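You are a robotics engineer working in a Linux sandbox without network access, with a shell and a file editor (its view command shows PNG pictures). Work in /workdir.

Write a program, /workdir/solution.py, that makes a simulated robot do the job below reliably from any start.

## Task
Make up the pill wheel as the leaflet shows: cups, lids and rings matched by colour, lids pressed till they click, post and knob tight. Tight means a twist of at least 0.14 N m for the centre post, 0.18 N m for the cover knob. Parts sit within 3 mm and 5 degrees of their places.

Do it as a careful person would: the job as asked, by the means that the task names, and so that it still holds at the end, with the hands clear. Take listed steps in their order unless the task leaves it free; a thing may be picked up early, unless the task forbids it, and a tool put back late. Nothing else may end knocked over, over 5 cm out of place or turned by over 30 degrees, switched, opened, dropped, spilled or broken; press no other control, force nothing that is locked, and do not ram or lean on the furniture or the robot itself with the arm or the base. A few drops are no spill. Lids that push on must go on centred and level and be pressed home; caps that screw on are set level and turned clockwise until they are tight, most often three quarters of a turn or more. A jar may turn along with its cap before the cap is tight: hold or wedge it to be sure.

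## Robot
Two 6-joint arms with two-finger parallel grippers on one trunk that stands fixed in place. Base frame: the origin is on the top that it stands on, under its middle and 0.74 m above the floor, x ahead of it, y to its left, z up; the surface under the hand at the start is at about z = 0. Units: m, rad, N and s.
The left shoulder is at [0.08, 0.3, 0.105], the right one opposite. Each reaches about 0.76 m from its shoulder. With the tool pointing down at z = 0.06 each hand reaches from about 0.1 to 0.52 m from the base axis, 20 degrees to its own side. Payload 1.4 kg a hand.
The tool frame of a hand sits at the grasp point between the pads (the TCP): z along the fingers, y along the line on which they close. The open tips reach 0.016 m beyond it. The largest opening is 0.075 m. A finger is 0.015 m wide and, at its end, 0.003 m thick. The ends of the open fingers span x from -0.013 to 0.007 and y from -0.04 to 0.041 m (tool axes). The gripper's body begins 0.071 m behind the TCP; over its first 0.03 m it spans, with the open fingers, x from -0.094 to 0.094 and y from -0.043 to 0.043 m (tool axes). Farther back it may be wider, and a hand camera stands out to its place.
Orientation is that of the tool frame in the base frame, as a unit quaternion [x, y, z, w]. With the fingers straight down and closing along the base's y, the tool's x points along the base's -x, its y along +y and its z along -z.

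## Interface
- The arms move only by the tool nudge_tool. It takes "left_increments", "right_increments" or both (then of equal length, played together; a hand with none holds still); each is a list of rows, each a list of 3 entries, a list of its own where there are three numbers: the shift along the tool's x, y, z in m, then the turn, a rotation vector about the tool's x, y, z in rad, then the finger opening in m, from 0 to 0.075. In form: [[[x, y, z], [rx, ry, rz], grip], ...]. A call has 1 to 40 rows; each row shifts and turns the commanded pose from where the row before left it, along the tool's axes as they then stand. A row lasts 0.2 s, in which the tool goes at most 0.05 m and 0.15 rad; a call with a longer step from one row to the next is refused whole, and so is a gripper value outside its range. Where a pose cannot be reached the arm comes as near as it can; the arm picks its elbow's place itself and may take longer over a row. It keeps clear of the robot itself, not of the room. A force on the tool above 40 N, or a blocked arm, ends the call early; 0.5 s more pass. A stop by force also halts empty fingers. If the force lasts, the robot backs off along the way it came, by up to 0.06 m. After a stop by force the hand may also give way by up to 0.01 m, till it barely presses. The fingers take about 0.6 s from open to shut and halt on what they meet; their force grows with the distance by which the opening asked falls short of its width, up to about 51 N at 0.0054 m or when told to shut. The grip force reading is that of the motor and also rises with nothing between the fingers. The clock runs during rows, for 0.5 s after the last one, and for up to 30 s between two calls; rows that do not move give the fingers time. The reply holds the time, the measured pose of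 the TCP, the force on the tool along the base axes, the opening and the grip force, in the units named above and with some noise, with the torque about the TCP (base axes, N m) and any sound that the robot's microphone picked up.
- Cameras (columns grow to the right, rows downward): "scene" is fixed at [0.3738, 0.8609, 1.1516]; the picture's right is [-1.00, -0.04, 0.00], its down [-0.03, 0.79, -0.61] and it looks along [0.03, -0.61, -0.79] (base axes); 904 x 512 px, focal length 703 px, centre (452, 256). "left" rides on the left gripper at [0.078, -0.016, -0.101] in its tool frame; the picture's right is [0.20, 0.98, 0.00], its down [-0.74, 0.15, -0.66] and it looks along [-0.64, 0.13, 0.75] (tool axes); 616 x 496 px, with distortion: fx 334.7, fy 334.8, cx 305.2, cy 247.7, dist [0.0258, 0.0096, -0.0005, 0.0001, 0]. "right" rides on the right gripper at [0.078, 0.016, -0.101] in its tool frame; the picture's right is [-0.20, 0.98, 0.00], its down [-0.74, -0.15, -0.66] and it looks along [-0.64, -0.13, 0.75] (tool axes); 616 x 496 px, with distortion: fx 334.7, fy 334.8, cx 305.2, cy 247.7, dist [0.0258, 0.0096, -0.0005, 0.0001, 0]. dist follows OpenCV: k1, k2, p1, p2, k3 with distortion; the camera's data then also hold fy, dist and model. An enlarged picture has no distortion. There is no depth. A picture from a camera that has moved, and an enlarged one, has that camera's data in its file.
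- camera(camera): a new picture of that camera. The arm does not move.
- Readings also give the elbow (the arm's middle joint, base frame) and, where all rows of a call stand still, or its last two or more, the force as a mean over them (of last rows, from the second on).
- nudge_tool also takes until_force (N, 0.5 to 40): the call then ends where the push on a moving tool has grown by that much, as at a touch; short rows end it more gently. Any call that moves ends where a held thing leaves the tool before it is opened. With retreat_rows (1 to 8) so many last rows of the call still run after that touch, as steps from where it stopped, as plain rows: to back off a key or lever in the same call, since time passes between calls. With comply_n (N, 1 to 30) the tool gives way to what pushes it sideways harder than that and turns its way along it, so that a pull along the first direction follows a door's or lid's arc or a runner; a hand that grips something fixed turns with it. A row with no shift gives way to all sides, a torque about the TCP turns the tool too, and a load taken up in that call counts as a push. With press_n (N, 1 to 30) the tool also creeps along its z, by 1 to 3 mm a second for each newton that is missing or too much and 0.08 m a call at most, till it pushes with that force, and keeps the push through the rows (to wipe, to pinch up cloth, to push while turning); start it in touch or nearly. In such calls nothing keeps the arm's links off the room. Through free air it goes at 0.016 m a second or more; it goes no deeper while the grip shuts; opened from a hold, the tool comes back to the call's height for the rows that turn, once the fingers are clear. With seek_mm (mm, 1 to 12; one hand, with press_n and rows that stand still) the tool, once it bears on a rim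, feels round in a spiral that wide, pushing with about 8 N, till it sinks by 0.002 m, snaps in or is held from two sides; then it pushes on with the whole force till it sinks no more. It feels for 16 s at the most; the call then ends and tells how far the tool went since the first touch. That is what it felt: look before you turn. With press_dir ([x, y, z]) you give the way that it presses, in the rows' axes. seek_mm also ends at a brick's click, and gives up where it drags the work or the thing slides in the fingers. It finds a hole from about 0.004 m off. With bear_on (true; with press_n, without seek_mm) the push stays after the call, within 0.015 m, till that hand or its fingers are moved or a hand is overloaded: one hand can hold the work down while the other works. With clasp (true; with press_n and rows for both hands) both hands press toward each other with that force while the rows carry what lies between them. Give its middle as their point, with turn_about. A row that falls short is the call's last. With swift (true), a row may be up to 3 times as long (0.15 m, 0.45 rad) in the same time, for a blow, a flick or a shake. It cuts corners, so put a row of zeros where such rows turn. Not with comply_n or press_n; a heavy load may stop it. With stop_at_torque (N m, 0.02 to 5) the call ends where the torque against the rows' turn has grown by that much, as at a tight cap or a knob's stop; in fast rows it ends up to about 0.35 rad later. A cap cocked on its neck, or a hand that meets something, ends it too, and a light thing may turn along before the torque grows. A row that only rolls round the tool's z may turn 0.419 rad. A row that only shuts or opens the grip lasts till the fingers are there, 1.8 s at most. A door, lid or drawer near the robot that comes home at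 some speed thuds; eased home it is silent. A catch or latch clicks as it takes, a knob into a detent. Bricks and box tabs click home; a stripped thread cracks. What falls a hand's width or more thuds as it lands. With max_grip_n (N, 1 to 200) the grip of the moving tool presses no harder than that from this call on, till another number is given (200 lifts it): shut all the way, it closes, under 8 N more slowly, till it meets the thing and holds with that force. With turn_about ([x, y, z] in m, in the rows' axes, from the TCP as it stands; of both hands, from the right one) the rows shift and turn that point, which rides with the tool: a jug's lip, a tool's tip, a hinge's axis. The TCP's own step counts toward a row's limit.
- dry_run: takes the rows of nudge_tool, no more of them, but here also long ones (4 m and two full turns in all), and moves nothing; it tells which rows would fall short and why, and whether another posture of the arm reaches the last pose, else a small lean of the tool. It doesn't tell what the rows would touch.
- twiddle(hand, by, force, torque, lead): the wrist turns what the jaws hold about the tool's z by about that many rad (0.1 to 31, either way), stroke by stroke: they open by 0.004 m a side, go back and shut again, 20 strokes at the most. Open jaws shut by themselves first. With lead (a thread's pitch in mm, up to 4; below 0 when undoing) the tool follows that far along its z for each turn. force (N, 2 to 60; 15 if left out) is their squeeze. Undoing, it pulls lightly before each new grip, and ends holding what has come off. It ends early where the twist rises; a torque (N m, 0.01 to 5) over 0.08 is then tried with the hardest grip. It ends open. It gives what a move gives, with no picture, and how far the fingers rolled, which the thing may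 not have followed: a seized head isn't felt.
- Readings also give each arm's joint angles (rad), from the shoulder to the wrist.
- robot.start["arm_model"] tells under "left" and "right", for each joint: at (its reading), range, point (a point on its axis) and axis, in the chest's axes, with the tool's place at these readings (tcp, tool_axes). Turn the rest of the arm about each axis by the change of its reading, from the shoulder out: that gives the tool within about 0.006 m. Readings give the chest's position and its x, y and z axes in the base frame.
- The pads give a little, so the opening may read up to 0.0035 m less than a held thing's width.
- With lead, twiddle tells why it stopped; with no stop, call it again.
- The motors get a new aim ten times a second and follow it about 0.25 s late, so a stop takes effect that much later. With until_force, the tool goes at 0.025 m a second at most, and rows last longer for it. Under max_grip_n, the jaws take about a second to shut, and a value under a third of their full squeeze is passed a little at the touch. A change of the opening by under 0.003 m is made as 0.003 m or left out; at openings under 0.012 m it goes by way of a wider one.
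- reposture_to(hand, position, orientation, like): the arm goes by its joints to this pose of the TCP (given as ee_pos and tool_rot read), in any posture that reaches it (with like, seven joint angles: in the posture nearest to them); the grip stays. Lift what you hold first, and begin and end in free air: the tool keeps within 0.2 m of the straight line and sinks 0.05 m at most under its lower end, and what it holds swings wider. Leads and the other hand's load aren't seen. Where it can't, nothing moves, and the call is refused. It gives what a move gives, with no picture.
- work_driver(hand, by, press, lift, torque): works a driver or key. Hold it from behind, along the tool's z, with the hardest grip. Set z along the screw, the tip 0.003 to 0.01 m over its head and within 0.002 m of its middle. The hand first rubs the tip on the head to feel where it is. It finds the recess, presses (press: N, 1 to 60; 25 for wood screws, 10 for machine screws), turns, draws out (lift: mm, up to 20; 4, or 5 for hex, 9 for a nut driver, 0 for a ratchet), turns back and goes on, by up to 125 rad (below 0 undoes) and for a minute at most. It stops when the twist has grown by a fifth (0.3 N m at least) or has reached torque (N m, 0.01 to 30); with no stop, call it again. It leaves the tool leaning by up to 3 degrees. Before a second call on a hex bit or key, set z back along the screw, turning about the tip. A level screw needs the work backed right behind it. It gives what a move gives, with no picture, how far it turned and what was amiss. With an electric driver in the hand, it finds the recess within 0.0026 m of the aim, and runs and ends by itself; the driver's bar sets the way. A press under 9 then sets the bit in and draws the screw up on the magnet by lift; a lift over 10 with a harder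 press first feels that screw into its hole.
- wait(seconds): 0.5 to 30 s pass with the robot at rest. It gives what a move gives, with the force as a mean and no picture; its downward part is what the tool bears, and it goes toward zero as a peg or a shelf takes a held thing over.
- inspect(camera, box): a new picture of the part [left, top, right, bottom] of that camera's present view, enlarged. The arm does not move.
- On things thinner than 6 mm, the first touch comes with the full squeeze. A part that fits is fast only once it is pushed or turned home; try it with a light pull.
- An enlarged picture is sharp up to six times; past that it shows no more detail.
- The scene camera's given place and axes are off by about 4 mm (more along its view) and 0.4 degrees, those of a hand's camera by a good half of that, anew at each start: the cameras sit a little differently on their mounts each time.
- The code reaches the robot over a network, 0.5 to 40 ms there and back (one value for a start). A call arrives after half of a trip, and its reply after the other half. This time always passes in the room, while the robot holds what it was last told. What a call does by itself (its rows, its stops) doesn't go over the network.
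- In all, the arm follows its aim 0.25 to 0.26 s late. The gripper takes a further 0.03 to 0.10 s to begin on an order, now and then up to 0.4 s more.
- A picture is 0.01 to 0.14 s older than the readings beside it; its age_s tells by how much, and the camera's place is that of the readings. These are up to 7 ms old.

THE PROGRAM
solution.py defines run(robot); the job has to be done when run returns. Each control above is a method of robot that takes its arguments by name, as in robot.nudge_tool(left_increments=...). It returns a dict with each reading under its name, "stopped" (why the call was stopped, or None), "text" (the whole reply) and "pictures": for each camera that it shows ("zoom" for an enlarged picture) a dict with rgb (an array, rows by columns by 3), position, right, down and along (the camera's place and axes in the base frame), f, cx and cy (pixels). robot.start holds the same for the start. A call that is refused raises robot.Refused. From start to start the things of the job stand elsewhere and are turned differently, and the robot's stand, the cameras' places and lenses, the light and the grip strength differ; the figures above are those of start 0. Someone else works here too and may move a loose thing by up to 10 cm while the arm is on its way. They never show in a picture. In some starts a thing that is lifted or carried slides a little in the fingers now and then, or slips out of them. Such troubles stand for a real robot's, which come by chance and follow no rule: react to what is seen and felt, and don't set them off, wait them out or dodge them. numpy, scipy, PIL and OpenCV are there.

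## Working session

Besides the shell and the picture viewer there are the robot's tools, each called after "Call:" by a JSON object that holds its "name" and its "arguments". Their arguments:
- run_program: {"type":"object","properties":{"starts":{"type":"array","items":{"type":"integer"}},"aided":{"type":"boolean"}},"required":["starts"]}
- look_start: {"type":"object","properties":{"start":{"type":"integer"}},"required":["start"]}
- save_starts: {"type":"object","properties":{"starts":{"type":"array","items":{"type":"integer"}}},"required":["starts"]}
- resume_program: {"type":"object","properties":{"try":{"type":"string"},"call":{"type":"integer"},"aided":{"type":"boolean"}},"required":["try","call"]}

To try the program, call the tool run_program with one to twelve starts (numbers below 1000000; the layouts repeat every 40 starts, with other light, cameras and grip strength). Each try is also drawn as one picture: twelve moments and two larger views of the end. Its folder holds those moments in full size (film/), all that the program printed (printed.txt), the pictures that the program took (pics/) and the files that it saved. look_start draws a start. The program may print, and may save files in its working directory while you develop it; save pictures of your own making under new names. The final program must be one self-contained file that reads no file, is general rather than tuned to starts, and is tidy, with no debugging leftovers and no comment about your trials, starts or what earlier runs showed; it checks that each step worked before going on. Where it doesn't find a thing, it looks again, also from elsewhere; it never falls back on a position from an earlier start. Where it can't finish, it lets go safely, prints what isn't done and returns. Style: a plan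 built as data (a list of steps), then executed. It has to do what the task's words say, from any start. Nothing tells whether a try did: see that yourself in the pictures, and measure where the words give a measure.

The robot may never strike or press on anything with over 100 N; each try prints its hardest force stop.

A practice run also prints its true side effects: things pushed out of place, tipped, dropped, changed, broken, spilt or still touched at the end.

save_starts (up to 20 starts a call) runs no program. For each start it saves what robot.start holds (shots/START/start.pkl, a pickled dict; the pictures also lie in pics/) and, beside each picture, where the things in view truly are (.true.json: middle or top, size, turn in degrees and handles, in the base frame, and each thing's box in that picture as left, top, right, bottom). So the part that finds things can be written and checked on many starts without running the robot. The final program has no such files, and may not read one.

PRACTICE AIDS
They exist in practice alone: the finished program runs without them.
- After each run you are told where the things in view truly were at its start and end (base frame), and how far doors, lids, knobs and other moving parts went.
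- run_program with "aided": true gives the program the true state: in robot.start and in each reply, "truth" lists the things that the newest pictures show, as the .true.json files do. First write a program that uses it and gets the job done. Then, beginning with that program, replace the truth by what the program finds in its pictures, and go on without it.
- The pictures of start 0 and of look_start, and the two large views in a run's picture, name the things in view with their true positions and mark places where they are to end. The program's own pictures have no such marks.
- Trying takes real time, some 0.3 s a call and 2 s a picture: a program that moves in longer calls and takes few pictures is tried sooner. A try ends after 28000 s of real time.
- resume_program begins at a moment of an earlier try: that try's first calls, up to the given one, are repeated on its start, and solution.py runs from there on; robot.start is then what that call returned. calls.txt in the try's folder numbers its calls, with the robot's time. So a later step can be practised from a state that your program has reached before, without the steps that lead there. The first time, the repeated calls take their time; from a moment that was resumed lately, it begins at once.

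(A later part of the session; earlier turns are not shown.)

```bash
cd /workdir; cat src/f_sight.py src/g_hands.py
```

```text
# ---------------------------------------------------------------- the hands' cameras

def fingertip(side, gap):
    """The last 16 mm of a finger, in the tool's axes."""
    corners = np.array([(6.2, 0.3, 16), (6.2, 3.1, 16), (-4.8, 0.3, 16), (-4.8, 3.1, 16),
                        (6.2, 0.8, 0), (6.2, 6.5, 0), (-20.5, 0.8, 0), (-20.5, 3.6, 0)]) / 1000
    return (corners + [0, gap / 2, 0]) * [1, side, 1]


def wheel_solids(table):
    """The coloured parts of the wheel as far as it is made up. They look pale through the cover."""
    solids = [(colour, rims(RING, ring_place(colour))) for colour in COLOURS]
    solids += [(thing.paint, thing.points + table.seat(thing))
               for thing in table.things if thing.fitted and thing.kind in ("cup", "lid")]
    veiled = table.cover.fitted or any(arm.load is table.cover for arm in table.arms)
    return [("pale " + paint if veiled else paint, points) for paint, points in solids]


def landmarks(table):
    """Loose things of bright colour whose places are known."""
    return [thing for thing in table.standing_things() if thing.kind in ("cup", "lid") and thing.upright and not thing.fitted]


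def swivel_to_landmarks(view, table):
    """Turns the camera's pose till the colours in the picture lie on the landmarks."""
    marks = [(thing.paint, thing.middle) for thing in landmarks(table)]
    if table.wheel is not None:
        marks += [(colour, table.wheel @ (ring_place(colour) + UP * DECK)) for colour in COLOURS]
    reach, votes = 60, 0.0
    for paint, place in marks:
        if view.shows(place):
            blurred = cv2.GaussianBlur(view.mask(paint), (0, 0), min(40.0, 0.014 * view.scale(place)))
            padded = cv2.copyMakeBorder(blurred, *[reach] * 4, cv2.BORDER_CONSTANT, value=0)
            votes = votes + cv2.getRectSubPix(padded, (2 * reach + 1,) * 2, tuple(view.project(place) + reach))
    if np.max(votes) > 0:
        down, right = (np.array(np.unravel_index(np.argmax(votes), votes.shape)) - reach) / view.focal[::-1]
        view.pose = view.pose @ Pose(turn([0.9 * down, -0.9 * right, 0]), np.zeros(3))


def sightings(view, table):
    """Landmarks in the picture: place on the table, place in the camera's axes, and the worth of that distance."""
    swivel_to_landmarks(view, table)
    found = []
    if table.wheel is not None and view.shows(table.wheel.p):
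        pose, share = fit(view, wheel_solids(table), table.wheel, 0.012, 0.06)
        if share > 0.5:
            found += [(table.wheel @ spot, pose @ spot, 1.0) for spot in (ring_place(colour) + UP * DECK for colour in COLOURS)]
    for thing in landmarks(table):
        if view.shows(thing.middle, 0.025) and view.scale(thing.middle) > 900:
            guess, score = match(view, thing.paint, thing.points, thing.pose, 0.02)
            pose, share = fit(view, [(thing.paint, thing.points)], guess, 0.006, 1e-4)
            if score > 0.6 and share > 0.7:
                found.append((thing.middle, pose @ thing.points.mean(0), 0.25))
    return [(place, view.pose.inverse() @ seen, worth) for place, seen, worth in found]


def mount_offset(arm, view):
    """Where the open fingertips show in the picture, against where they should."""
    guess = view.pose @ arm.lens(arm.errors).inverse()
    pose, share = fit(view, [("dark", fingertip(side, arm.opening)) for side in (-1, 1)], guess, 0.004, 1e-4)
    return (guess.inverse() @ pose).p if share > 0.5 else None


def solve_errors(arm, records):
    def misses(errors):
        parts = [errors / ERROR_SPREAD]
        for reading, places, seen, worth in records:
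            miss = (arm.true_pose(reading, errors) @ arm.lens(errors)).inverse() @ places - seen
            rays = seen / np.linalg.norm(seen, axis=1, keepdims=True)
            miss -= rays * (miss * rays).sum(1, keepdims=True) * (1 - worth[:, None])
            parts.append(miss.ravel() / 0.0012)
        return np.concatenate(parts)

    solution = least_squares(misses, arm.errors, loss="soft_l1", x_scale=ERROR_SPREAD, max_nfev=25)
    arm.errors = solution.x
    return float(np.median(np.abs(solution.fun[len(ERROR_SPREAD):]))) * 0.0012


def vantage(table, arm, place, pitch, lean, roll, distances=(0.115, 0.15)):
    """A pose from which the hand's camera has the place well in view, or None."""
    room = Room(table, arm)
    swing = bearing(place - arm.root)
    for back, short in itertools.product(distances, (0.0, 0.04, -0.04, 0.08)):
        axes = wrist_axes(swing, pitch, lean, roll) @ FINGERS_DOWN
        pose = Pose(axes, place - short * heading(swing) - axes @ [-0.015, 0, back])
        if arm.reserve(pose) > 0.05 and room.at(pose, WIDE_OPEN) > 0.035:
            return pose
    return None


def calibrate(table, arm, centre):
    """Looks at the landmarks round the centre from several sides, and finds what the readings are off by."""
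    postures = [(0.1, 0, 0), (0.1, 0, -0.8), (0.15, 0, -1.6), (0.15, 0.45, -1.5), (0.65, 0, 0), (0.15, -0.45, 1.5),
                (0.15, 0, 1.6), (0.1, 0, 0.8), (0.35, 0.3, 0.3), (0.35, -0.3, -0.3)]
    records, scatter = [], 1.0
    arm.jaws(WIDE_OPEN)
    offsets = []
    for posture in postures:
        pose = vantage(table, arm, centre, *posture)
        if pose is None:
            continue
        travel(table, arm, pose)
        view = arm.look()
        offset = mount_offset(arm, view)
        if offset is not None:
            offsets.append(arm.mount_shift - offset)
            arm.mount_shift = np.median(offsets, axis=0)
        found = sightings(view, table)
        if found:
            records.append((arm.reading, *(np.array(column) for column in zip(*found))))
            scatter = solve_errors(arm, records)
    if len(records) < 3 or scatter > 0.002 or not offsets:
        raise Trouble(f"the {arm.side} arm could not be calibrated")
    arm.calibrated = True


def lookouts(table, place, rolls, distances):
    """Arms and poses from which a hand's camera sees the place."""
    for arm in sorted(table.arms, key=lambda arm: span(arm.root, place) - 0.15 * arm.sign):
        for roll in rolls if arm.calibrated else ():
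            poses = (vantage(table, arm, place, pitch, 0.0, roll, distances) for pitch in (0.0, 0.3, 0.55, 0.8))
            pose = next((pose for pose in poses if pose is not None), None)
            if pose is not None:
                yield arm, pose


def search(table, found, near):
    """Looks round until found() holds: with the scene camera, then with the hands' cameras from place to place."""
    survey(table, table.scene)
    if found():
        return True
    for arm in table.arms:
        park(table, arm)
    survey(table, table.scene)
    places = [np.array([x, y, 0.0]) for x in (0.1, 0.3, 0.5, 0.68) for y in (-0.35, -0.12, 0.1, 0.32, 0.55)]
    for place in [near * [1, 1, 0]] + sorted(places, key=lambda place: span(place, near)):
        for arm, pose in itertools.islice(lookouts(table, place, (0.0, 0.8, -0.8), (0.16, 0.2, 0.25)), 2):
            if found():
                return True
            travel(table, arm, pose)
            survey(table, arm)
    return found()


def examine_post(table):
    """Looks at the post from near by until it is plain whether it stands, or which way it lies."""
    post = table.post
    for arm, pose in lookouts(table, post.middle, (0.0, 0.8, -0.8), (0.11, 0.15)):
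        travel(table, arm, pose)
        found = readings(arm.look(post.middle, 0.055), post, post.middle * [1, 1, 0])
        score, best = found[0]
        if score > 0.5 and all(score - other > 0.08 for other, rival in found if rival.R[:, 2] @ best.R[:, 2] < 0.5):
            post.pose = best
            return
        if score < 0.3:
            break
    table.lose(post)
    raise Trouble("the post is not where it was")


def track_wheel(table, arm):
    """Finds the wheel anew in the hand's picture, near where it was; tells whether that worked."""
    view = arm.look()
    hidden = [] if arm.load is None else [silhouette(view, arm.pose @ arm.hold, arm.load.points)[1]]
    level = standing(table.wheel.p, bearing(table.wheel.R[:, 0]))
    pose, share = fit(view, wheel_solids(table), level, 0.008, np.array([0.008, 0.008, 0.08]), hidden)
    if share > 0.3:
        table.move_wheel(pose)
    return share > 0.3


def refind_wheel(table, arm):
    """Finds the wheel after it has been moved."""
    if not any(find_wheel(table, eye, eye.look()) for eye in (arm, table.scene)):
        table.lose_wheel()
        raise Trouble("the wheel is not where it was")


# ---------------------------------------------------------------- taking and setting down

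TIP_HEIGHTS = {"cup": 0.013, "lid": 0.003, "knob": 0.0035, "post": 0.022, "cover": 0.0455}  # over the thing's underside
SQUEEZE = {"cup": 14, "lid": 16, "knob": 22, "post": 25, "cover": 30}
PAD = np.array([0.001, 0.0, 0.010])
FINGER_ENDS = np.array([[0.007, 0.0, 0.016], [-0.005, 0.0, 0.016]])
LEEWAY = 0.007  # between each finger and the thing, on the way down
HOVER = 0.045
ROOMY = 0.014
YAWS = np.radians(np.arange(0, 360, 10))
PITCHES = (0.0, -0.25, 0.15, 0.3, 0.45, 0.6, 0.7, *np.arange(0.8, 1.3, 0.03))


def grasp_pose(thing, pose, yaw, pitch, higher=0.0):
    """The tool's pose for pinching the thing across its axis; higher up and nearer the tips where reach is short."""
    axes = facing(yaw, pitch)
    if pose.tilt < 0.4:
        pinch, tips = pose.p, pose.p[2] + TIP_HEIGHTS[thing.kind] + higher
    else:
        pinch = pose @ (UP * 0.6 * BULK[thing.kind][0][2])
        tips = pinch[2] - 0.008
    place = pinch - axes @ PAD - 0.5 * higher * heading(yaw)
    return Pose(axes, np.array([place[0], place[1], tips - (FINGER_ENDS @ axes[2]).min()]))


def above(pose, height=HOVER):
    """Up from a grasp; a leaning hand also draws back a little."""
    return pose.shifted(height * (UP - 0.35 * pose.R[:, 2] * [1, 1, 0]))


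def merit(arm, room, pose, gap, least_reserve=0.02):
    """How good a pose is to work at; None if it won't do."""
    reserve = arm.reserve(pose)
    if reserve < least_reserve:
        return None
    space = min(room.at(pose, gap), room.at(arm.nearest(above(pose, 0.025), 0.02), gap) - 0.002)
    if space < 0.003:
        return None
    return min(space, ROOMY) / ROOMY + 0.6 * min(reserve / 0.15, 1) - 0.02 * abs(arm.joints(pose)[5])


def grasps(table, arm, thing, pose, pitches, least_reserve=0.02):
    """The ways for this arm to take the thing, best first: merit and (yaw, pitch, higher)."""
    room = Room(table, arm, thing, pose)
    along = bearing(pose.R[:, 2])
    yaws = YAWS + bearing(pose.p - arm.root) if pose.tilt < 0.4 else (along, along + np.pi)
    found = []
    for yaw, pitch in itertools.product(yaws, pitches):
        for higher in (0.0, 0.004, 0.007, 0.009) if thing.kind in ("cup", "cover") and pitch > 0.7 else (0.0,):
            tool = grasp_pose(thing, pose, yaw, pitch, higher)
            worth = merit(arm, room, tool, thing.width + 2 * LEEWAY, least_reserve)
            if worth is not None:
                worth -= sum(max(0.0, 0.6 - np.linalg.norm(turn_vector(axes.T @ tool.R))) for by, axes in thing.tried if by is arm)
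                found.append((worth - 0.5 * abs(pitch) - 20 * higher, (yaw, pitch, higher)))
    return sorted(found, reverse=True)


def lower_onto(arm, thing, goal):
    """Lines the open fingers up well over the thing and brings them down round it, in corrected steps."""
    top = max(pillar[3] for pillar in thing.pillars(thing.pose)[:1 if thing.upright else None])
    clear = top + 0.012 - (goal @ FINGER_ENDS)[:, 2].min()
    for height in np.linspace(clear, 0.0, int(clear / 0.009) + 2)[:-1]:
        step = arm.nearest(above(goal, height), 0.02)
        arm.settle(step, 0.002 if height == clear else 0.003, tries=3)
        if abs((arm.pose.inverse() @ step).p[1]) > (arm.gap - thing.width) / 2 - 0.002:
            raise Trouble(f"the hand does not line up with the {thing}")
    arm.settle(goal, 0.0012)
    if np.linalg.norm(arm.pose.p - goal.p) > 0.005:
        raise Trouble(f"the hand does not get down to the {thing}")


def seen_in_hand(arm):
    """The load's pose in the tool's axes as the camera has it, or None. It can only slide and rock between the pads."""
    thing = arm.load
    view = arm.look(arm.pose @ (arm.hold @ thing.points.mean(0)), 0.038)
    view.pose = arm.lens(arm.errors)
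    pose, share = fit(view, [(thing.paint, thing.points)], arm.hold, np.array([0.003, 0.0005, 0.005]), np.array([0.005, 0.08, 0.005]))
    return pose if share > 0.45 else None


def check_hold(arm):
    """Notes how the load has slid since it was taken; tells whether it still sits well enough."""
    if not arm.grips(arm.load):
        raise Trouble(f"the {arm.load} has slipped out")
    before, now = arm.hold_as_seen, seen_in_hand(arm)
    if before is None or now is None:
        return True
    slid = now @ before.inverse()
    shift, rocked = np.linalg.norm(slid @ arm.hold.p - arm.hold.p), np.linalg.norm(turn_vector(slid.R))
    if shift > 0.0012 or rocked > 0.03:
        arm.hold, arm.hold_as_seen = slid @ arm.hold, now
    return shift < 0.004 and rocked < 0.1


def take(table, arm, thing, way):
    """Takes the thing and lifts it a little."""
    goal, room = grasp_pose(thing, thing.pose, *way), Room(table, arm, thing, thing.pose)
    arm.gap = thing.width + 2 * LEEWAY
    if room.at(goal, arm.gap + LEEWAY) > min(ROOMY, room.at(goal, arm.gap) - 0.001):
        arm.gap += LEEWAY
    thing.tried += ((arm, goal.R),)
    travel(table, arm, above(goal))
    pose, share = pinpoint(arm.look(thing.middle, 0.045), thing, thing.pose, 0.018)
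    if share < 0.45:
        table.lose(thing)
        raise Trouble(f"the {thing} is not where it was")
    thing.pose, goal = pose, grasp_pose(thing, pose, *way)
    if Room(table, arm, thing, pose, floor=-0.005).at(goal, arm.gap) < 0.0:
        raise Trouble(f"there is no room round the {thing}")
    lower_onto(arm, thing, goal)
    arm.jaws(0, max_grip_n=SQUEEZE[thing.kind])
    if not arm.grips(thing):
        raise Trouble(f"the fingers missed the {thing}")
    hold = arm.pose.inverse() @ thing.pose
    arm.load, arm.hold, thing.tried = thing, hold.shifted([0, -(hold @ thing.points.mean(0))[1], 0]), ()
    arm.hold_as_seen = seen_in_hand(arm)
    if arm.hold_as_seen is not None:
        arm.hold = arm.hold.shifted([0, 0, 0.6 * (arm.hold_as_seen.p - arm.hold.p)[2]])
    arm.move(arm.nearest(above(arm.pose, 0.02), 0.035))


def let_go(arm, leeway):
    thing, arm.load = arm.load, None
    thing.pose = arm.pose @ arm.hold
    arm.jaws(thing.width + 2 * leeway)


def free_spots(table, thing, near):
    """Places among the known things that have room for this one, best first."""
    grid = np.array(list(itertools.product(np.arange(0.08, 0.56, 0.02), np.arange(-0.16, 0.7, 0.02))))
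    edges = ConvexHull(table.ground).equations
    pillars = table.pillars(without=thing)
    space = (np.linalg.norm(grid[:, None] - pillars[:, :2], axis=2) - pillars[:, 2]).min(1) - thing.radius
    reach = np.linalg.norm(grid - table.left.root[:2], axis=1)
    usable = ((grid @ edges[:, :2].T + edges[:, 2]).max(1) < 0) & (space > 0.015) & (reach > 0.16) & (reach < 0.46)
    worth = 12 * np.minimum(space, 0.045) - np.linalg.norm(grid - near[:2], axis=1) - 2 * np.maximum(reach - 0.42, 0)
    return [np.append(grid[index], 0.0) for index in np.argsort(-worth) if usable[index]]


def raising_grasps(table, arm, thing, pose, least_reserve=0.02):
    """The ways to take a lying thing that let the hand stand it up."""
    ways = grasps(table, arm, thing, pose, (0.75, -0.75, 0.85, -0.85), least_reserve)
    return [(worth, way) for worth, way in ways if facing(*way[:2])[:, 2] @ pose.R[:, 2] < 0]


def handy_grasp(table, thing, pose, least):
    """A way in which the left hand can go on with the thing from this pose with ease, or None."""
    left = table.left
    ways = grasps(table, left, thing, pose, (0.0,), 0.12) if pose.tilt < 0.4 else raising_grasps(table, left, thing, pose, 0.08)
    return ways[0][1] if ways and ways[0][0] + 0.5 * abs(ways[0][1][1]) > least else None


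def parking(table, arm, attitude):
    """Where to set the load down, in that attitude, so that the left hand can go on with it; else where it came from."""
    thing, room = arm.load, Room(table, arm, arm.load, floor=-0.02)
    for least, spot in itertools.product((1.4, 1.0), free_spots(table, thing, thing.pose.p)):
        options = []
        for yaw in YAWS[::2]:
            pose = standing(spot, yaw) @ attitude
            worth = merit(arm, room, pose @ arm.hold.inverse(), thing.width + 2 * LEEWAY, 0.06)
            if worth is not None and worth > least:
                options.append((worth, yaw))
        for _, yaw in sorted(options, reverse=True)[:1 if attitude.tilt < 0.4 else None]:
            if handy_grasp(table, thing, standing(spot, yaw) @ attitude, least):
                return standing(spot, yaw) @ attitude
    return thing.pose


def set_down(table, arm, attitude):
    thing, place = arm.load, parking(table, arm, attitude)
    travel(table, arm, above(place @ arm.hold.inverse(), 0.025))
    check_hold(arm)
    arm.settle(arm.nearest(above(place @ arm.hold.inverse(), 0.008), 0.02), 0.002)
    arm.press(2, 0.016)
    let_go(arm, LEEWAY)
    thing.pose = Pose(place.R, np.append(thing.pose.p[:2], place.p[2]))
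    arm.move(arm.nearest(above(arm.pose)))


def next_move(table, thing):
    """Which arm takes the thing and how, and in what attitude it sets it down; None once it can go on the wheel."""
    def best(ways_of):
        return max(((worth, way, arm.sign) for arm in table.arms if arm.calibrated for worth, way in ways_of(arm)), default=None)

    attitude = standing([0.0, 0.0, 0.0])
    way = handy_grasp(table, thing, thing.pose, 0.95) if thing.upright else None
    if way is not None:
        return table.left, way, None
    choice = None if thing.upright else best(lambda arm: raising_grasps(table, arm, thing, thing.pose))
    if choice is None:
        choice = best(lambda arm: grasps(table, arm, thing, thing.pose, PITCHES))
        attitude = attitude if thing.upright else lying(thing, (0.0, 0.0), 0.0)
    if choice is None:
        raise Trouble(f"no hand can take the {thing}")
    _, way, sign = choice
    ready = thing.upright and sign > 0 and way[1] == 0.0
    return table.left if sign > 0 else table.right, way, None if ready else attitude


def bring(table, thing):
    """Gets the thing into the left hand, upright and held from straight above."""
    survey(table, table.scene)
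    for _ in range(4):
        if thing is table.post:
            examine_post(table)
        arm, way, attitude = next_move(table, thing)
        take(table, arm, thing, way)
        if attitude is None:
            return
        set_down(table, arm, attitude)
    raise Trouble(f"the {thing} could not be brought within reach")
```

```bash
cd /workdir; cat src/h_fit.py src/i_plan.py; cat dev/trace.py dev/aid.py dev/build.sh dev/res.sh
```

```text
# ---------------------------------------------------------------- fitting

# Heights over the seat: where a part is lined up, where it first meets the wheel, and where it comes to rest
# before it is turned or pressed home.
LINE_UP = {"post": 0.05, "cup": 0.05, "lid": 0.05, "cover": 0.082, "knob": 0.04}
ENTRY = {"post": 0.011, "cup": 0.009, "lid": 0.0065, "cover": 0.026, "knob": 0.009}
REST = {"post": 0.005, "cup": 0.0, "lid": 0.0015, "cover": 0.0, "knob": 0.005}
TIGHT = {"post": 0.14, "knob": 0.18}
RELEASE = 0.004
STROKE_START, STROKE = 1.9, 3.8


def best_yaw(table, arm, thing, pose_at, gap):
    """The turn about the upright that leaves the hand most room and its joints most play."""
    room = Room(table, arm, thing)
    poses = [(pose_at(yaw), yaw) for yaw in YAWS]
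    options = [(100 * min(room.at(pose, gap), 0.008) + 2 * min(arm.reserve(pose), 0.15) - 0.02 * abs(arm.joints(pose)[5]), yaw)
               for pose, yaw in poses if arm.reserve(pose) > 0.02 and room.at(pose, gap) > 0]
    if not options:
        raise Trouble(f"the hand cannot reach the place for the {thing}")
    return max(options)[1]


def height_on_axis(table, thing):
    """How far over its seat the left hand's camera sees a part; None if it doesn't see it centred there."""
    arm = table.left
    for swivel in (0.0, 0.7, 0.7):
        if swivel:
            swivel *= -np.sign(arm.joints(arm.pose)[5])
            travel(table, arm, Pose(turn(UP * swivel) @ arm.pose.R, arm.pose.p))
        if not track_wheel(table, arm):
            continue
        seat = standing(table.wheel @ table.seat(thing))
        view = arm.look(seat @ thing.points.mean(0), 0.04)
        top = (thing.points + table.seat(thing))[:, 2].max()
        beneath = [silhouette(view, table.wheel, points)[1] for paint, points in wheel_solids(table)
                   if paint == thing.paint and points[:, 2].max() < top - 0.001]
        pose, share = fit(view, [(thing.paint, thing.points)], seat, np.array([0.0006, 0.0006, 0.006]), 1e-4, beneath)
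        if share > 0.4 and span(pose.p, seat.p) < 0.0025:
            return pose.p[2] - seat.p[2]
    return None


def set_on(table, thing):
    """Lines the part in the left hand up with its seat and lowers it until it rests there."""
    arm, entry, rest = table.left, ENTRY[thing.kind], REST[thing.kind]

    def over_seat(height, yaw):
        return standing(table.wheel @ (table.seat(thing) + UP * height), yaw) @ arm.hold.inverse()

    def left_to_go():
        return ((arm.pose @ arm.hold).p[2] - (table.wheel @ table.seat(thing))[2] - rest) / (entry - rest)

    for _ in range(3):
        yaw = best_yaw(table, arm, thing, lambda yaw: over_seat(rest, yaw), thing.width + 2 * RELEASE)
        travel(table, arm, over_seat(LINE_UP[thing.kind], yaw))
        if not track_wheel(table, arm):
            refind_wheel(table, arm)
            continue
        if not check_hold(arm):
            raise Trouble(f"the {thing} has slid in the fingers")
        arm.settle(over_seat(entry + 0.008, yaw), 0.0012, tries=3)
        if not track_wheel(table, arm):
            continue
        arm.settle(over_seat(entry + 0.004, yaw), 0.0007, tries=6)
        arm.press(3, entry + 0.004)
        if left_to_go() > 0.45:
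            arm.press(6, seek_mm=4)
        if left_to_go() < 0.6:
            return
    raise Trouble(f"the {thing} does not go into its place")


def leave(table, thing):
    """Lets go of a part that rests on its seat, and rises."""
    arm = table.left
    let_go(arm, RELEASE)
    thing.fitted = True
    table.move_wheel(table.wheel)
    arm.move(arm.nearest(above(arm.pose, 0.03)))


def place(table, thing):
    """Puts a part on its seat and checks that it sits there."""
    if thing.fitted:
        return
    bring(table, thing)
    table.left.clicked = False
    set_on(table, thing)
    leave(table, thing)
    height = height_on_axis(table, thing)
    if height is None or height > REST[thing.kind] + 0.003:
        thing.fitted, thing.pose = False, thing.pose.shifted(UP * (height or 0.0))
        raise Trouble(f"the {thing} does not sit in its place")


def press_home(table, lid):
    """Presses the lid's middle with the shut fingertips until it clicks."""
    arm = table.left

    def over_lid(height, yaw):
        top = table.wheel @ (table.seat(lid) + UP * (BULK["lid"][0][2] + height))
        return Pose(facing(yaw), top - facing(yaw) @ FINGER_ENDS.mean(0))

    yaw = best_yaw(table, arm, lid, lambda yaw: over_lid(0.0, yaw), 0.0)
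    if np.linalg.norm(turn_vector(facing(yaw).T @ arm.pose.R)) > 0.1 or span(arm.pose.p, lid.pose.p) > 0.01:
        travel(table, arm, over_lid(0.025, yaw))
    arm.jaws(0, max_grip_n=10)
    if not track_wheel(table, arm):
        refind_wheel(table, arm)
        raise Trouble("the wheel has been moved")
    arm.settle(over_lid(0.007, yaw), 0.001)
    for force in (16, 23, 30):
        arm.press(force)
        if arm.clicked:
            break
    arm.move(arm.nearest(above(arm.pose, 0.03)))
    if not arm.clicked:
        raise Trouble(f"the {lid} has not clicked")


def screw_tight(table, thing):
    """Turns the part clockwise, stroke by stroke, until two strokes in a row end at the twist that is needed."""
    arm = table.left

    def on_axis(yaw):
        return grasp_pose(thing, standing(table.wheel @ (table.seat(thing) + UP * 0.0025)), yaw, 0.0)

    def arc(by, height=None):
        """Clockwise round the wheel's axis."""
        poses = [on_axis(yaw) for yaw in bearing(-arm.pose.R[:, 0]) - np.linspace(0, by, int(abs(by) / 0.12) + 2)[1:]]
        return [pose if height is None else pose.shifted(UP * (height - pose.p[2])) for pose in poses]

    stops = 0
    for _ in range(16):
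        arm.follow(arc(arm.joints(arm.pose)[5] - STROKE_START))
        if not track_wheel(table, arm):
            raise Trouble("the wheel is not where it was")
        arm.settle(arc(0.0)[-1], 0.001, tries=3)
        arm.jaws(0, max_grip_n=45)
        if not arm.grips(thing):
            raise Trouble(f"the fingers missed the {thing}")
        stopped = arm.follow(arc(STROKE, arm.pose.p[2]), press_n=9, stop_at_torque=TIGHT[thing.kind] + 0.08)
        arm.press(1, 0.0)
        arm.jaws(thing.width + 2 * LEEWAY)
        stops = stops + 1 if stopped else 0
        if stops == 2:
            break
    arm.move(arm.nearest(above(arm.pose, 0.03)))
    if stops < 2 or (height_on_axis(table, thing) or 0.0) > 0.0025:
        raise Trouble(f"the {thing} is not tight")


# ---------------------------------------------------------------- the plan

def look_round(table, _):
    """Finds the leaflet, the wheel and the parts, first with the arms as they stand and then with them out of the way."""
    for arm in (table.right, table.left, None):
        find_leaflet(table, table.scene.look())
        if arm is not None:
            park(table, arm)
    survey(table, table.scene)


def calibrate_arm(table, arm):
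    survey(table, table.scene)
    near = sorted((thing.middle for thing in landmarks(table)), key=lambda place: span(place, arm.root))[:6]
    if arm is table.left and table.wheel is not None:
        near = [table.wheel.p]
    if not near:
        raise Trouble(f"the {arm.side} arm has nothing to be calibrated on")
    calibrate(table, arm, np.median(near, axis=0))


def find_all(table, _):
    if not search(table, lambda: table.wheel is not None and not table.missing(), table.last_seen):
        raise Trouble("not found: " + ", ".join(map(str, table.missing() or ["the wheel"])))


def free_hand(table, arm):
    """Sets down what the hand still holds, opens it and lifts it."""
    thing = arm.load
    if thing is not None:
        arm.jaws(0)
        if arm.grips(thing):
            arm.move(arm.nearest(above(arm.pose, 0.02)))
            set_down(table, arm, standing([0.0, 0.0, 0.0]) if (arm.pose @ arm.hold).tilt < 0.8 else lying(thing, (0.0, 0.0), 0.0))
        else:
            thing.pose, arm.load = arm.pose @ arm.hold, None
            table.lose(thing)
    if arm.opening < 0.04:
        arm.jaws(arm.opening + 2 * RELEASE)
    if arm.pose.p[2] < 0.11:
        arm.move(arm.nearest(above(arm.pose, 0.11 - arm.pose.p[2])))


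def withdraw(table, arm):
    free_hand(table, arm)
    park(table, arm)


def recover(table):
    """After a mishap: frees the hands, and finds what has gone astray."""
    for arm in table.arms:
        free_hand(table, arm)
    if table.left.calibrated and (table.wheel is None or table.missing()):
        find_all(table, None)


def carry_out(table, plan):
    """Runs the steps in order, each up to five times; returns those that are not done."""
    for index, (action, subject, aim) in enumerate(plan):
        for attempt in range(5):
            try:
                if attempt and action is not withdraw:
                    recover(table)
                action(table, subject)
                break
            except (Trouble, table.robot.Refused) as trouble:
                print(f"{aim}: {trouble}")
        else:
            return plan[index:]
    return []


def preparation(table):
    return [(look_round, None, "look round"),
            (calibrate_arm, table.left, "calibrate the left arm"),
            (calibrate_arm, table.right, "calibrate the right arm"),
            (find_all, None, "find the parts")]


def assembly(table):
    """The leaflet's steps. Near parts go first, which clears the way to the far ones."""
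    def nearest_first(things):
        return sorted(things.values(), key=lambda thing: span(thing.pose.p, table.left.root))

    plan = [(place, table.post, "set the post on"), (screw_tight, table.post, "screw the post tight")]
    plan += [(place, cup, f"put the {cup} in its ring") for cup in nearest_first(table.cups)]
    for lid in nearest_first(table.lids):
        plan += [(place, lid, f"set the {lid} on"), (press_home, lid, f"press the {lid} home")]
    return plan + [(place, table.cover, "put the cover on"), (place, table.knob, "set the knob on"),
                   (screw_tight, table.knob, "screw the knob tight")]


def run(robot):
    table = Table(robot)
    undone = carry_out(table, preparation(table)) or carry_out(table, assembly(table))
    for arm in table.arms:
        undone += carry_out(table, [(withdraw, arm, f"take the {arm.side} hand away")])
    print("Not done: " + ", ".join(aim for _, _, aim in undone) if undone else "The pill wheel is made up.")
import time as _time, traceback
import builtins
_LOG=open('trace.txt','w')
def print(*a,**k):
    builtins.print(*a,file=_LOG,flush=True)
    if len(a)==1 and not str(a[0]).startswith(('[',' ')) or 'MOVED' in str(a[1:2]) or a[0]=='cpu': builtins.print(*a)
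SPY=TABLE=None; HELD=set()
_tinit=Table.__init__
def _ti(self,robot):
    global TABLE
    _tinit(self,robot); TABLE=self
Table.__init__=_ti
def _stamp():
    return f"[{SPY.n:4d} {SPY.t:6.1f}s]"
class Spy:
    def __init__(s,robot): s._r=robot; s.start=robot.start; s.n=0; s.t=0; s.Refused=robot.Refused; soak(robot.start)
    def __getattr__(s,name):
        f=getattr(s._r,name)
        def call(**k):
            s.n+=1; r=f(**k)
            for t in r.get('truth',[]):
                o=TRUTH.get(t['name']); held=TABLE is not None and any(a.load is not None and tname(a.load)==t['name'] for a in TABLE.arms)
                if held: HELD.add(t['name'])
                elif t['name'] in HELD: HELD.discard(t['name'])
                elif o and t['name']!='pill wheel base' and np.linalg.norm(np.subtract(o['centre'],t['centre']))>0.02 and t['centre'][2]<0.035: print(_stamp(),'   MOVED',t['name'],o['centre'],t['centre'],o['yaw'],t['yaw'],t['tilt'])
                elif o and t['name']=='pill wheel base' and np.linalg.norm(np.subtract(o['centre'],t['centre']))>0.02: print(_stamp(),'   MOVED',t['name'],o['centre'],t['centre'])
            soak(r); s.t=r.get('time_s',s.t)
            if r.get('stopped'): print(_stamp(),'   stopped:',r['stopped'])
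            for l in r.get('text','').split('\n'):
                if not l.startswith(('left_','right_','chest','time_s','left joints','right joints','stopped')) and name not in('camera','inspect') and l: print(_stamp(),'   ',l[:200])
            return r
        return call
def _fmt(a):
    if isinstance(a,Arm): return a.side
    if isinstance(a,Thing): return str(a)
    if isinstance(a,Pose): return f"P{a.p*1000}t{np.degrees(a.tilt):.0f}"
    if isinstance(a,(Table,Camera)) or callable(a): return ''
    if isinstance(a,tuple): return '('+' '.join(_fmt(x) for x in a)+')'
    if isinstance(a,(float,np.floating)): return f"{a:.4f}"
    return str(a)
_depth=0
def _wrap(name,after=None,quiet=False):
    f=globals()[name]
    def g(*a,**k):
        global _depth
        if not quiet: print(_stamp(),' '*_depth+name,*[x for x in map(_fmt,a) if x])
        _depth+=1
        try: r=f(*a,**k)
        finally: _depth-=1
        if after: after(r,*a)
        return r
    g.__name__=name; globals()[name]=g
def _off(thing):
    t=TRUTH.get(tname(thing))
    if t is None or thing.pose is None: return f"{thing}: {'None' if thing.pose is None else thing.pose.p*1000} truth {t and t['centre']}"
    c=np.array(t['centre']); mid=thing.pose@(UP*BULK[thing.kind][-1][2]/2)
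    return f"{thing}: off {(mid-c)*1000} tilt {np.degrees(thing.pose.tilt):.0f}/{t['tilt']}"
def _say(*a): print(_stamp(),' '*_depth+'  ->',*a)
def _report(r,table,*a):
    w=TRUTH.get('pill wheel base')
    _say('wheel',table.wheel and (table.wheel.p*1000,round(np.degrees(bearing(table.wheel.R[:,0])))),w and (w['centre'],w['yaw']-90),'leaflet',table.leaflet and (table.leaflet.p*1000,round(np.degrees(bearing(table.leaflet.R[:,0])))))
    for t in table.things: print('      ',_off(t))
_wrap('look_round',_report); _wrap('find_all',lambda r,table,*a:(_say('missing',table.missing())))
_wrap('calibrate',lambda r,table,arm,*a:_say(arm.errors*1000,arm.mount_shift*1000))
_wrap('solve_errors',lambda r,arm,rec:_say('scatter %.2f'%(r*1000),len(rec[-1][1])),True)
_wrap('examine_post',lambda r,table:_say(_off(table.post),np.degrees(bearing(table.post.pose.R[:,2])),TRUTH['centre post']['yaw']))
_wrap('take',lambda r,table,arm,th,way:_say(_off(th),'open',arm.opening,'seen',arm.hold_as_seen is not None and (arm.hold_as_seen.p-arm.hold.p)*1000))
_wrap('set_down',lambda r,table,arm,att:None)
_wrap('let_go',lambda r,arm,l:None,True)
_wrap('set_on',lambda r,table,th:_say('rest',((table.left.pose@table.left.hold).p-table.wheel@table.seat(th))*1000))
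_wrap('check_hold',lambda r,arm:None if r else _say('hold bad'),True)
_wrap('track_wheel',lambda r,table,arm:None if r else _say('track failed'),True)
_wrap('height_on_axis',lambda r,table,th:_say('height',r and round(r*1000,1),'truth',TRUTH[tname(th)]['foot_top_z'],TRUTH[tname(th)]['tilt']),True)
for _n in ('refind_wheel','search','recover','press_home','screw_tight'): _wrap(_n)
_wrap('place',lambda r,table,th:checkpoint(SPY,table,str(th).replace(' ','_')))
_pin=pinpoint
def pinpoint(view,thing,guess,slack):
    pose,share=_pin(view,thing,guess,slack)
    if __import__('sys')._getframe(1).f_code.co_name=='take':
        top=SHAPES[thing.kind][-1][1]
        inner=view.project(pose@rims(((0.004,top),(0.007,top),(0.01,top)))); rim=view.project(pose@rims(((0.0142,top),)))
        _say('pin',thing,'shift',(pose.p-guess.p)*1000,'share %.2f'%share,'hollow %.2f'%(np.median(sample(view.val,inner))/np.median(sample(view.val,rim))))
    return pose,share
_move=Arm.move; ERR=[]
def _m(self,goal,*a,**o):
    r=_move(self,goal,*a,**o); ERR.append(np.round((self.pose.inverse()@goal).p*1000).astype(int).tolist()); return r
Arm.move=_m
_lower=lower_onto
def lower_onto(arm,thing,goal):
    ERR.clear()
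    try: _lower(arm,thing,goal)
    finally: _say('lower gap %.0f res %.2f'%((arm.gap-thing.width)*500,arm.reserve(goal)),str(ERR).replace(' ',''))
_follow=Arm.follow
def _f(self,path,**o):
    z=self.pose.p[2]; r=_follow(self,path,**o)
    if 'stop_at_torque' in o: _say('stroke z %.1f -> %.1f'%((z-TABLE.wheel.p[2])*1000,(self.pose.p[2]-TABLE.wheel.p[2])*1000),'off %.1f'%(span(self.pose.p,TABLE.wheel.p)*1000),'wheel %.1f'%np.degrees(bearing(TABLE.wheel.R[:,0])),self.reply['left_ft_torque'][2],self.reply['left_contact_force'],self.opening,r)
    return r
Arm.follow=_f
_run=run
def run(robot):
    global SPY
    SPY=Spy(robot); t0=_time.process_time()
    try: _run(SPY)
    except Exception: traceback.print_exc(file=__import__('sys').stdout)
    print('cpu',round(_time.process_time()-t0),'calls',SPY.n,'time',SPY.t)
import pickle
np.set_printoptions(precision=2,suppress=True,linewidth=170)
TRUTH={}
def soak(r):
    for t in r.get('truth',[]): TRUTH[t['name']]=t
    return r
def tname(t): return {'cup':t.paint+' pill cup','lid':t.paint+' cup lid','post':'centre post','cover':'clear cover','knob':'cover knob'}[t.kind]
def tpose(thing):
    t=TRUTH[tname(thing)]; c=np.array(t['centre'],float)
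    if thing.kind=='post' and c[2]<0.02:
        a=heading(np.radians(t['yaw'])); print('post truth',t); return None
    c[2]=t['foot_top_z'][0]; return standing(c)
def truth_table(robot,table):
    soak(robot.start); soak(robot.camera(camera='scene'))
    for th in table.things:
        if tname(th) in TRUTH: th.pose=tpose(th)
    table.ground+=[th.pose.p[:2].tolist() for th in table.things if th.pose is not None]
    t=TRUTH['pill wheel base']; table.wheel=standing([*t['centre'][:2],0],np.radians(t['yaw']-90))
    table.leaflet=standing(table.wheel@np.array([-0.22,0.13,0])if False else table.wheel.p+0.23*heading(np.radians(t['yaw']+90))+0.13*heading(np.radians(t['yaw'])),np.radians(t['yaw']-90))
def show(arm,tag=''):
    r=arm.reply; h=arm.side; P=arm.pose
    extra=[l for l in r['text'].split('\n') if not l.startswith(('left_','right_','chest','time_s','left joints','right joints','stopped'))]
    print(f"{tag:14s} t={r['time_s']} p={P.p*1000} tilt={np.degrees(Pose(P.R@FINGERS_DOWN,P.p).tilt):.1f} yaw={np.degrees(bearing(-P.R[:,0])):.0f} F={r[h+'_contact_force']} T={r[h+'_ft_torque']} o={r[h+'_opening']} g={r[h+'_grip_force']}",r['stopped'] or '',extra or '')
class Spy:
    def __init__(s,robot): s._r=robot; s.start=robot.start; s.n=0
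    def __getattr__(s,name):
        f=getattr(s._r,name)
        def call(**k):
            s.n+=1; return soak(f(**k))
        return call
def pose_out(p): return None if p is None else (p.R.tolist(),p.p.tolist())
def pose_in(p): return None if p is None else Pose(np.array(p[0]),np.array(p[1]))
def checkpoint(robot,table,tag):
    st=dict(n=robot.n,ground=[list(map(float,g)) for g in table.ground],wheel=pose_out(table.wheel),leaflet=pose_out(table.leaflet),things=[(pose_out(t.pose),t.fitted) for t in table.things],
      arms=[dict(errors=a.errors.tolist(),cal=a.calibrated,gap=float(a.gap),load=None if a.load is None else table.things.index(a.load),hold=pose_out(a.hold),mount=pose_out(a.mount),shift=a.mount_shift.tolist()) for a in table.arms])
    open(f'ck_{tag}.txt','w').write(repr(st))
def restore(robot,st):
    robot.start=dict(robot.wait(seconds=0.5)); robot.start['pictures']={n:robot.camera(camera=n)['pictures'][n] for n in('scene','left','right')}
    robot.n+=st['n']
    table=Table(robot); table.wheel=pose_in(st['wheel']); table.leaflet=pose_in(st['leaflet'])
    for t,(p,f) in zip(table.things,st['things']): t.pose=pose_in(p); t.fitted=f
    table.ground=st.get('ground') or table.ground+[th.pose.p[:2].tolist() for th in table.things if th.pose is not None]
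    for a,d in zip(table.arms,st['arms']):
        a.errors=np.array(d['errors']); a.calibrated=d['cal']; a.gap=d['gap']; a.load=None if d['load'] is None else table.things[d['load']]; a.hold=pose_in(d['hold']); a.mount=pose_in(d['mount']); a.mount_shift=np.array(d['shift'])
    return table
def tshow(*names):
    for n in names:
        t=TRUTH.get(n); print('   truth',n,t and (t['centre'],t['yaw'],t['tilt'],t['foot_top_z'],{k:v for k,v in t.items() if k not in('name','centre','size','yaw','tilt','foot_top_z','box')}))
#!/bin/bash
# usage: build.sh [extra dev files]
cd /workdir; cat src/*.py "$@" > solution.py; python -m py_compile solution.py
#!/bin/bash
# usage: res.sh checkpoint-file dev-file...
cd /workdir; ck=$1; shift; (cat src/*.py dev/aid.py; echo "CK=$(cat $ck)"; cat "$@") > solution.py; python -m py_compile solution.py
```

```bash
cd /workdir; cat dev/e13.py; echo ------; cat runs/024_start3/printed.txt | head -60; ls runs | tail -30; cat dev/ed.py dev/sh.py
```

```text
def probe(robot,table,thing,offsets,force=3):
    arm=table.left; entry,rest=ENTRY[thing.kind],REST[thing.kind]
    def over(height,yaw,off=(0,0)):
        p=standing(table.wheel@(table.seat(thing)+UP*height),yaw)@arm.hold.inverse(); return p.shifted(p.R@[off[0]/1000,off[1]/1000,0])
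    def rel(): return arm.pose.R.T@((arm.pose@arm.hold).p-table.wheel@table.seat(thing))*[1000,1000,-1000]
    yaw=best_yaw(table,arm,thing,lambda y:over(rest,y),thing.width+2*RELEASE)
    travel(table,arm,over(LINE_UP[thing.kind],yaw)); track_wheel(table,arm); check_hold(arm); first=arm.hold_as_seen
    for off in offsets:
        arm.settle(over(entry+0.008,yaw,off),0.0012,tries=3); track_wheel(table,arm)
        arm.settle(over(entry+0.003,yaw,off),0.0006,tries=6); a=rel()
        arm.press(force,entry+0.003); b=rel(); F=arm.reply['left_contact_force']; w=table.wheel
        ok=track_wheel(table,arm); c=rel(); t=TRUTH.get(tname(thing))
        s=seen_in_hand(arm); d=None if s is None or first is None else ((s.p-first.p)*1000,np.degrees(turn_vector(s.R@first.R.T)[1]).round(1))
        print(off,'before',a,'enc',b,'cam',c,ok,'F',F,'slid',d,'truth',t and (t['centre'][2],t['foot_top_z'],t['tilt']),'click' if arm.clicked else '')
        table.move_wheel(w); arm.move(above(arm.pose,0.012))
        if arm.clicked: break
def run(robot):
    robot=Spy(robot); table=restore(robot,CK); arm=table.left
    play=arm.play
    def p2(rows,**o):
        r=play(rows,**o); robot.camera(camera='left'); show(arm,str(o.get('press_n',''))); c=TRUTH['pink pill cup']; print('     cup',c['centre'],c['tilt'],'tip',(arm.pose@FINGER_ENDS.mean(0)-table.lids['pink'].pose.p)*1000); return r
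    arm.play=p2; press_home(table,table.lids['pink']); arm.play=play
    lid=table.lids['purple']; bring(table,lid); arm.clicked=False
    probe(robot,table,lid,[(0,0),(0,0),(1,0),(-1,0),(2,0),(-2,0),(3,0),(-3,0),(0,1),(0,-1),(0,2),(0,-2),(0,3),(0,-3),(4,0),(0,0)])
------
               t=593.9 p=[225.99  59.63  87.09] tilt=0.2 yaw=-51 F=[1.3, 0.0, -0.5] T=[-0.03, -0.02, -0.02] o=0.044 g=0.0  
     cup [0.231, 0.057, 0.028] 0 tip [ 0.56 -0.54 36.53]
               t=597.7 p=[225.59  60.8   89.29] tilt=0.2 yaw=-50 F=[-0.5, 1.0, -1.0] T=[0.03, -0.04, -0.01] o=0.0 g=34.2  
     cup [0.231, 0.057, 0.028] 0 tip [ 0.19  0.64 38.73]
               t=599.0 p=[224.99  59.34  70.75] tilt=0.1 yaw=-50 F=[1.3, 0.6, 3.3] T=[0.12, 0.07, -0.09] o=0.0 g=34.5  
     cup [0.231, 0.057, 0.028] 0 tip [-0.77 -0.69 20.6 ]
               t=600.0 p=[226.32  59.83  68.16] tilt=0.1 yaw=-50 F=[-0.3, 1.1, 1.4] T=[0.01, 0.03, -0.04] o=0.0 g=34.5  
     cup [0.231, 0.057, 0.028] 0 tip [ 0.55 -0.2  18.01]
16             t=602.2 p=[226.1   60.38  60.33] tilt=0.4 yaw=-50 F=[2.8, -4.5, 14.1] T=[0.15, 0.1, 0.01] o=0.0 g=34.0  ['heard: snap']
     cup [0.23, 0.057, 0.028] 0 tip [ 0.38  0.3  10.18]
               t=603.4 p=[226.79  60.    70.97] tilt=0.1 yaw=-50 F=[-0.9, 0.7, -1.3] T=[-0.02, -0.01, 0.03] o=0.0 g=34.4  
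     cup [0.23, 0.057, 0.028] 0 tip [ 1.02 -0.03 20.82]
(0, 0) before [0.01 0.1  9.16] enc [-0.76 -0.12  1.67] cam [-0.16 -0.13  2.5 ] True F [-1.5, 1.8, 3.7] slid None truth (0.043, [0.037, 0.048], 1) 
(0, 0) before [-0.3   0.35  9.88] enc [-0.6  -0.06  5.16] cam [-0.    0.18  5.34] True F [0.8, -1.4, 2.7] slid None truth (0.046, [0.04, 0.051], 1) 
(1, 0) before [0.93 0.45 8.9 ] enc [-0.97 -0.29  2.82] cam [-0.63  0.28  3.14] True F [0.0, -1.8, 2.3] slid None truth (0.043, [0.038, 0.049], 1) 
(-1, 0) before [-1.34  0.39  8.89] enc [-1.2  -0.13  2.69] cam [-0.55  0.34  2.82] True F [0.8, -0.2, 3.1] slid None truth (0.043, [0.037, 0.049], 2) 
(2, 0) before [ 1.97  0.5  10.13] enc [ 0.94 -0.42  2.07] cam [1.21 0.29 2.58] True F [0.1, 0.0, 3.5] slid None truth (0.043, [0.037, 0.049], 1) 
(-2, 0) before [-1.96 -0.19 10.37] enc [-2.46  0.58  3.94] cam [-1.48  0.27  4.66] True F [0.1, 0.2, 4.2] slid None truth (0.045, [0.037, 0.053], 9) 
(3, 0) before [2.53 0.35 9.65] enc [2.57 0.2  2.73] cam [ 2.28 -0.05  2.75] True F [-0.4, -0.4, 2.3] slid None truth (0.043, [0.037, 0.049], 2) 
(-3, 0) before [-3.14  0.21 10.16] enc [-4.35  0.33  5.78] cam [-3.18  0.31  6.5 ] True F [0.3, -1.1, 4.5] slid None truth (0.047, [0.041, 0.053], 1) 
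(0, 1) before [-0.34  1.94  7.89] enc [-0.52 -0.8   1.67] cam [0.68 0.2  2.92] True F [2.2, -3.4, 4.6] slid None truth (0.043, [0.037, 0.049], 2) 
(0, -1) before [-0.53 -0.58  9.79] enc [ 0.09 -0.19  2.5 ] cam [0.6  0.21 3.  ] True F [0.2, -0.7, 3.3] slid None truth (0.044, [0.037, 0.051], 5) 
(0, 2) before [-0.79  1.73  9.06] enc [-1.89  1.62  5.22] cam [-1.41  1.72  5.57] True F [0.5, -2.3, 5.4] slid None truth (0.046, [0.039, 0.054], 6) 
(0, -2) before [-0.09 -2.01  8.58] enc [-1.01 -1.22  6.14] cam [-1.09 -2.48  6.85] True F [1.4, -1.0, 5.7] slid None truth (0.048, [0.041, 0.055], 5) 
(0, 3) before [0.72 3.04 9.8 ] enc [-1.79  2.59  5.51] cam [-1.25  2.61  5.89] True F [1.3, -3.2, 5.8] slid None truth (0.047, [0.04, 0.054], 5) 
(0, -3) before [-0.03 -2.85  8.76] enc [-0.56 -3.12  6.8 ] cam [-0.24 -4.16  7.31] True F [0.8, -1.4, 3.3] slid None truth (0.048, [0.042, 0.055], 3) 
(4, 0) before [3.7  0.14 8.98] enc [ 0.93 -0.2   2.38] cam [0.95 0.5  2.11] True F [0.4, -1.3, 3.2] slid None truth (0.043, [0.037, 0.049], 3) 
(0, 0) before [-0.02  0.2   9.52] enc [-0.55 -0.7   2.07] cam [0.11 0.1  2.23] True F [0.7, -1.0, 2.4] slid None truth (0.043, [0.037, 0.05], 3) 
008_start0
008_start16
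009_start28
009_start5
010_start28
011_start28
012_start28
013_start28
014_start28
015_start28
016_start28
017_start28
018_start28
019_start28
020_start31
021_start16
021_start25
021_start3
021_start31
022_start0
022_start11
022_start16
022_start22
022_start25
022_start3
022_start31
022_start5
023_start16
023_start31
024_start3
def sub(path,old,new,count=1):
    path='/workdir/src/'+path
    s=open(path).read(); assert s.count(old)>=1,(path,old); assert count==0 or s.count(old)==count,(path,old,s.count(old)); open(path,'w').write(s.replace(old,new))
def between(path,start,end,new):
    path='/workdir/src/'+path
    s=open(path).read(); i=s.index(start); j=len(s) if end is None else s.index(end,i); open(path,'w').write(s[:i]+new+s[j:])
import sys,glob,os,numpy as np,cv2
from PIL import Image
def pics(run):
    d=glob.glob(f'/workdir/runs/{run}*')[0]
    calls=[int(l.split()[0]) for l in open(d+'/calls.txt') if l.split() and l.split()[-1] in('camera','inspect')]
    files=[f for f in sorted(glob.glob(d+'/pics/*.png'),key=lambda f:int(os.path.basename(f).split('_')[0])) if not os.path.basename(f).startswith('000')]
    if len(calls)!=len(files): print('count mismatch',len(calls),len(files))
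    return dict(zip(calls[::-1],files[::-1]))
if __name__=='__main__':
    P=pics(sys.argv[1]); cols=int(sys.argv[2]); ims=[]; want=[]
    for a in sys.argv[3:]:
        lo,_,hi=a.partition('-'); want+=[n for n in sorted(P) if int(lo)<=n<=int(hi or lo)]
    for n in want:
        im=np.array(Image.open(P[n]).convert('RGB')); k=616/im.shape[1]; im=cv2.resize(im,None,fx=k,fy=k,interpolation=cv2.INTER_AREA)[:496]
        im=np.vstack([im,np.zeros((496-len(im),616,3),np.uint8)]); cv2.putText(im,str(n),(8,28),0,0.9,(255,0,0),2); ims.append(im)
    ims+=[ims[0]*0]*(-len(ims)%cols)
    S=np.vstack([np.hstack(ims[i:i+cols]) for i in range(0,len(ims),cols)])
    if S.shape[1]>1500: k=1500/S.shape[1]; S=cv2.resize(S,None,fx=k,fy=k,interpolation=cv2.INTER_AREA)
    Image.fromarray(S).save('/workdir/view/a.png')
```

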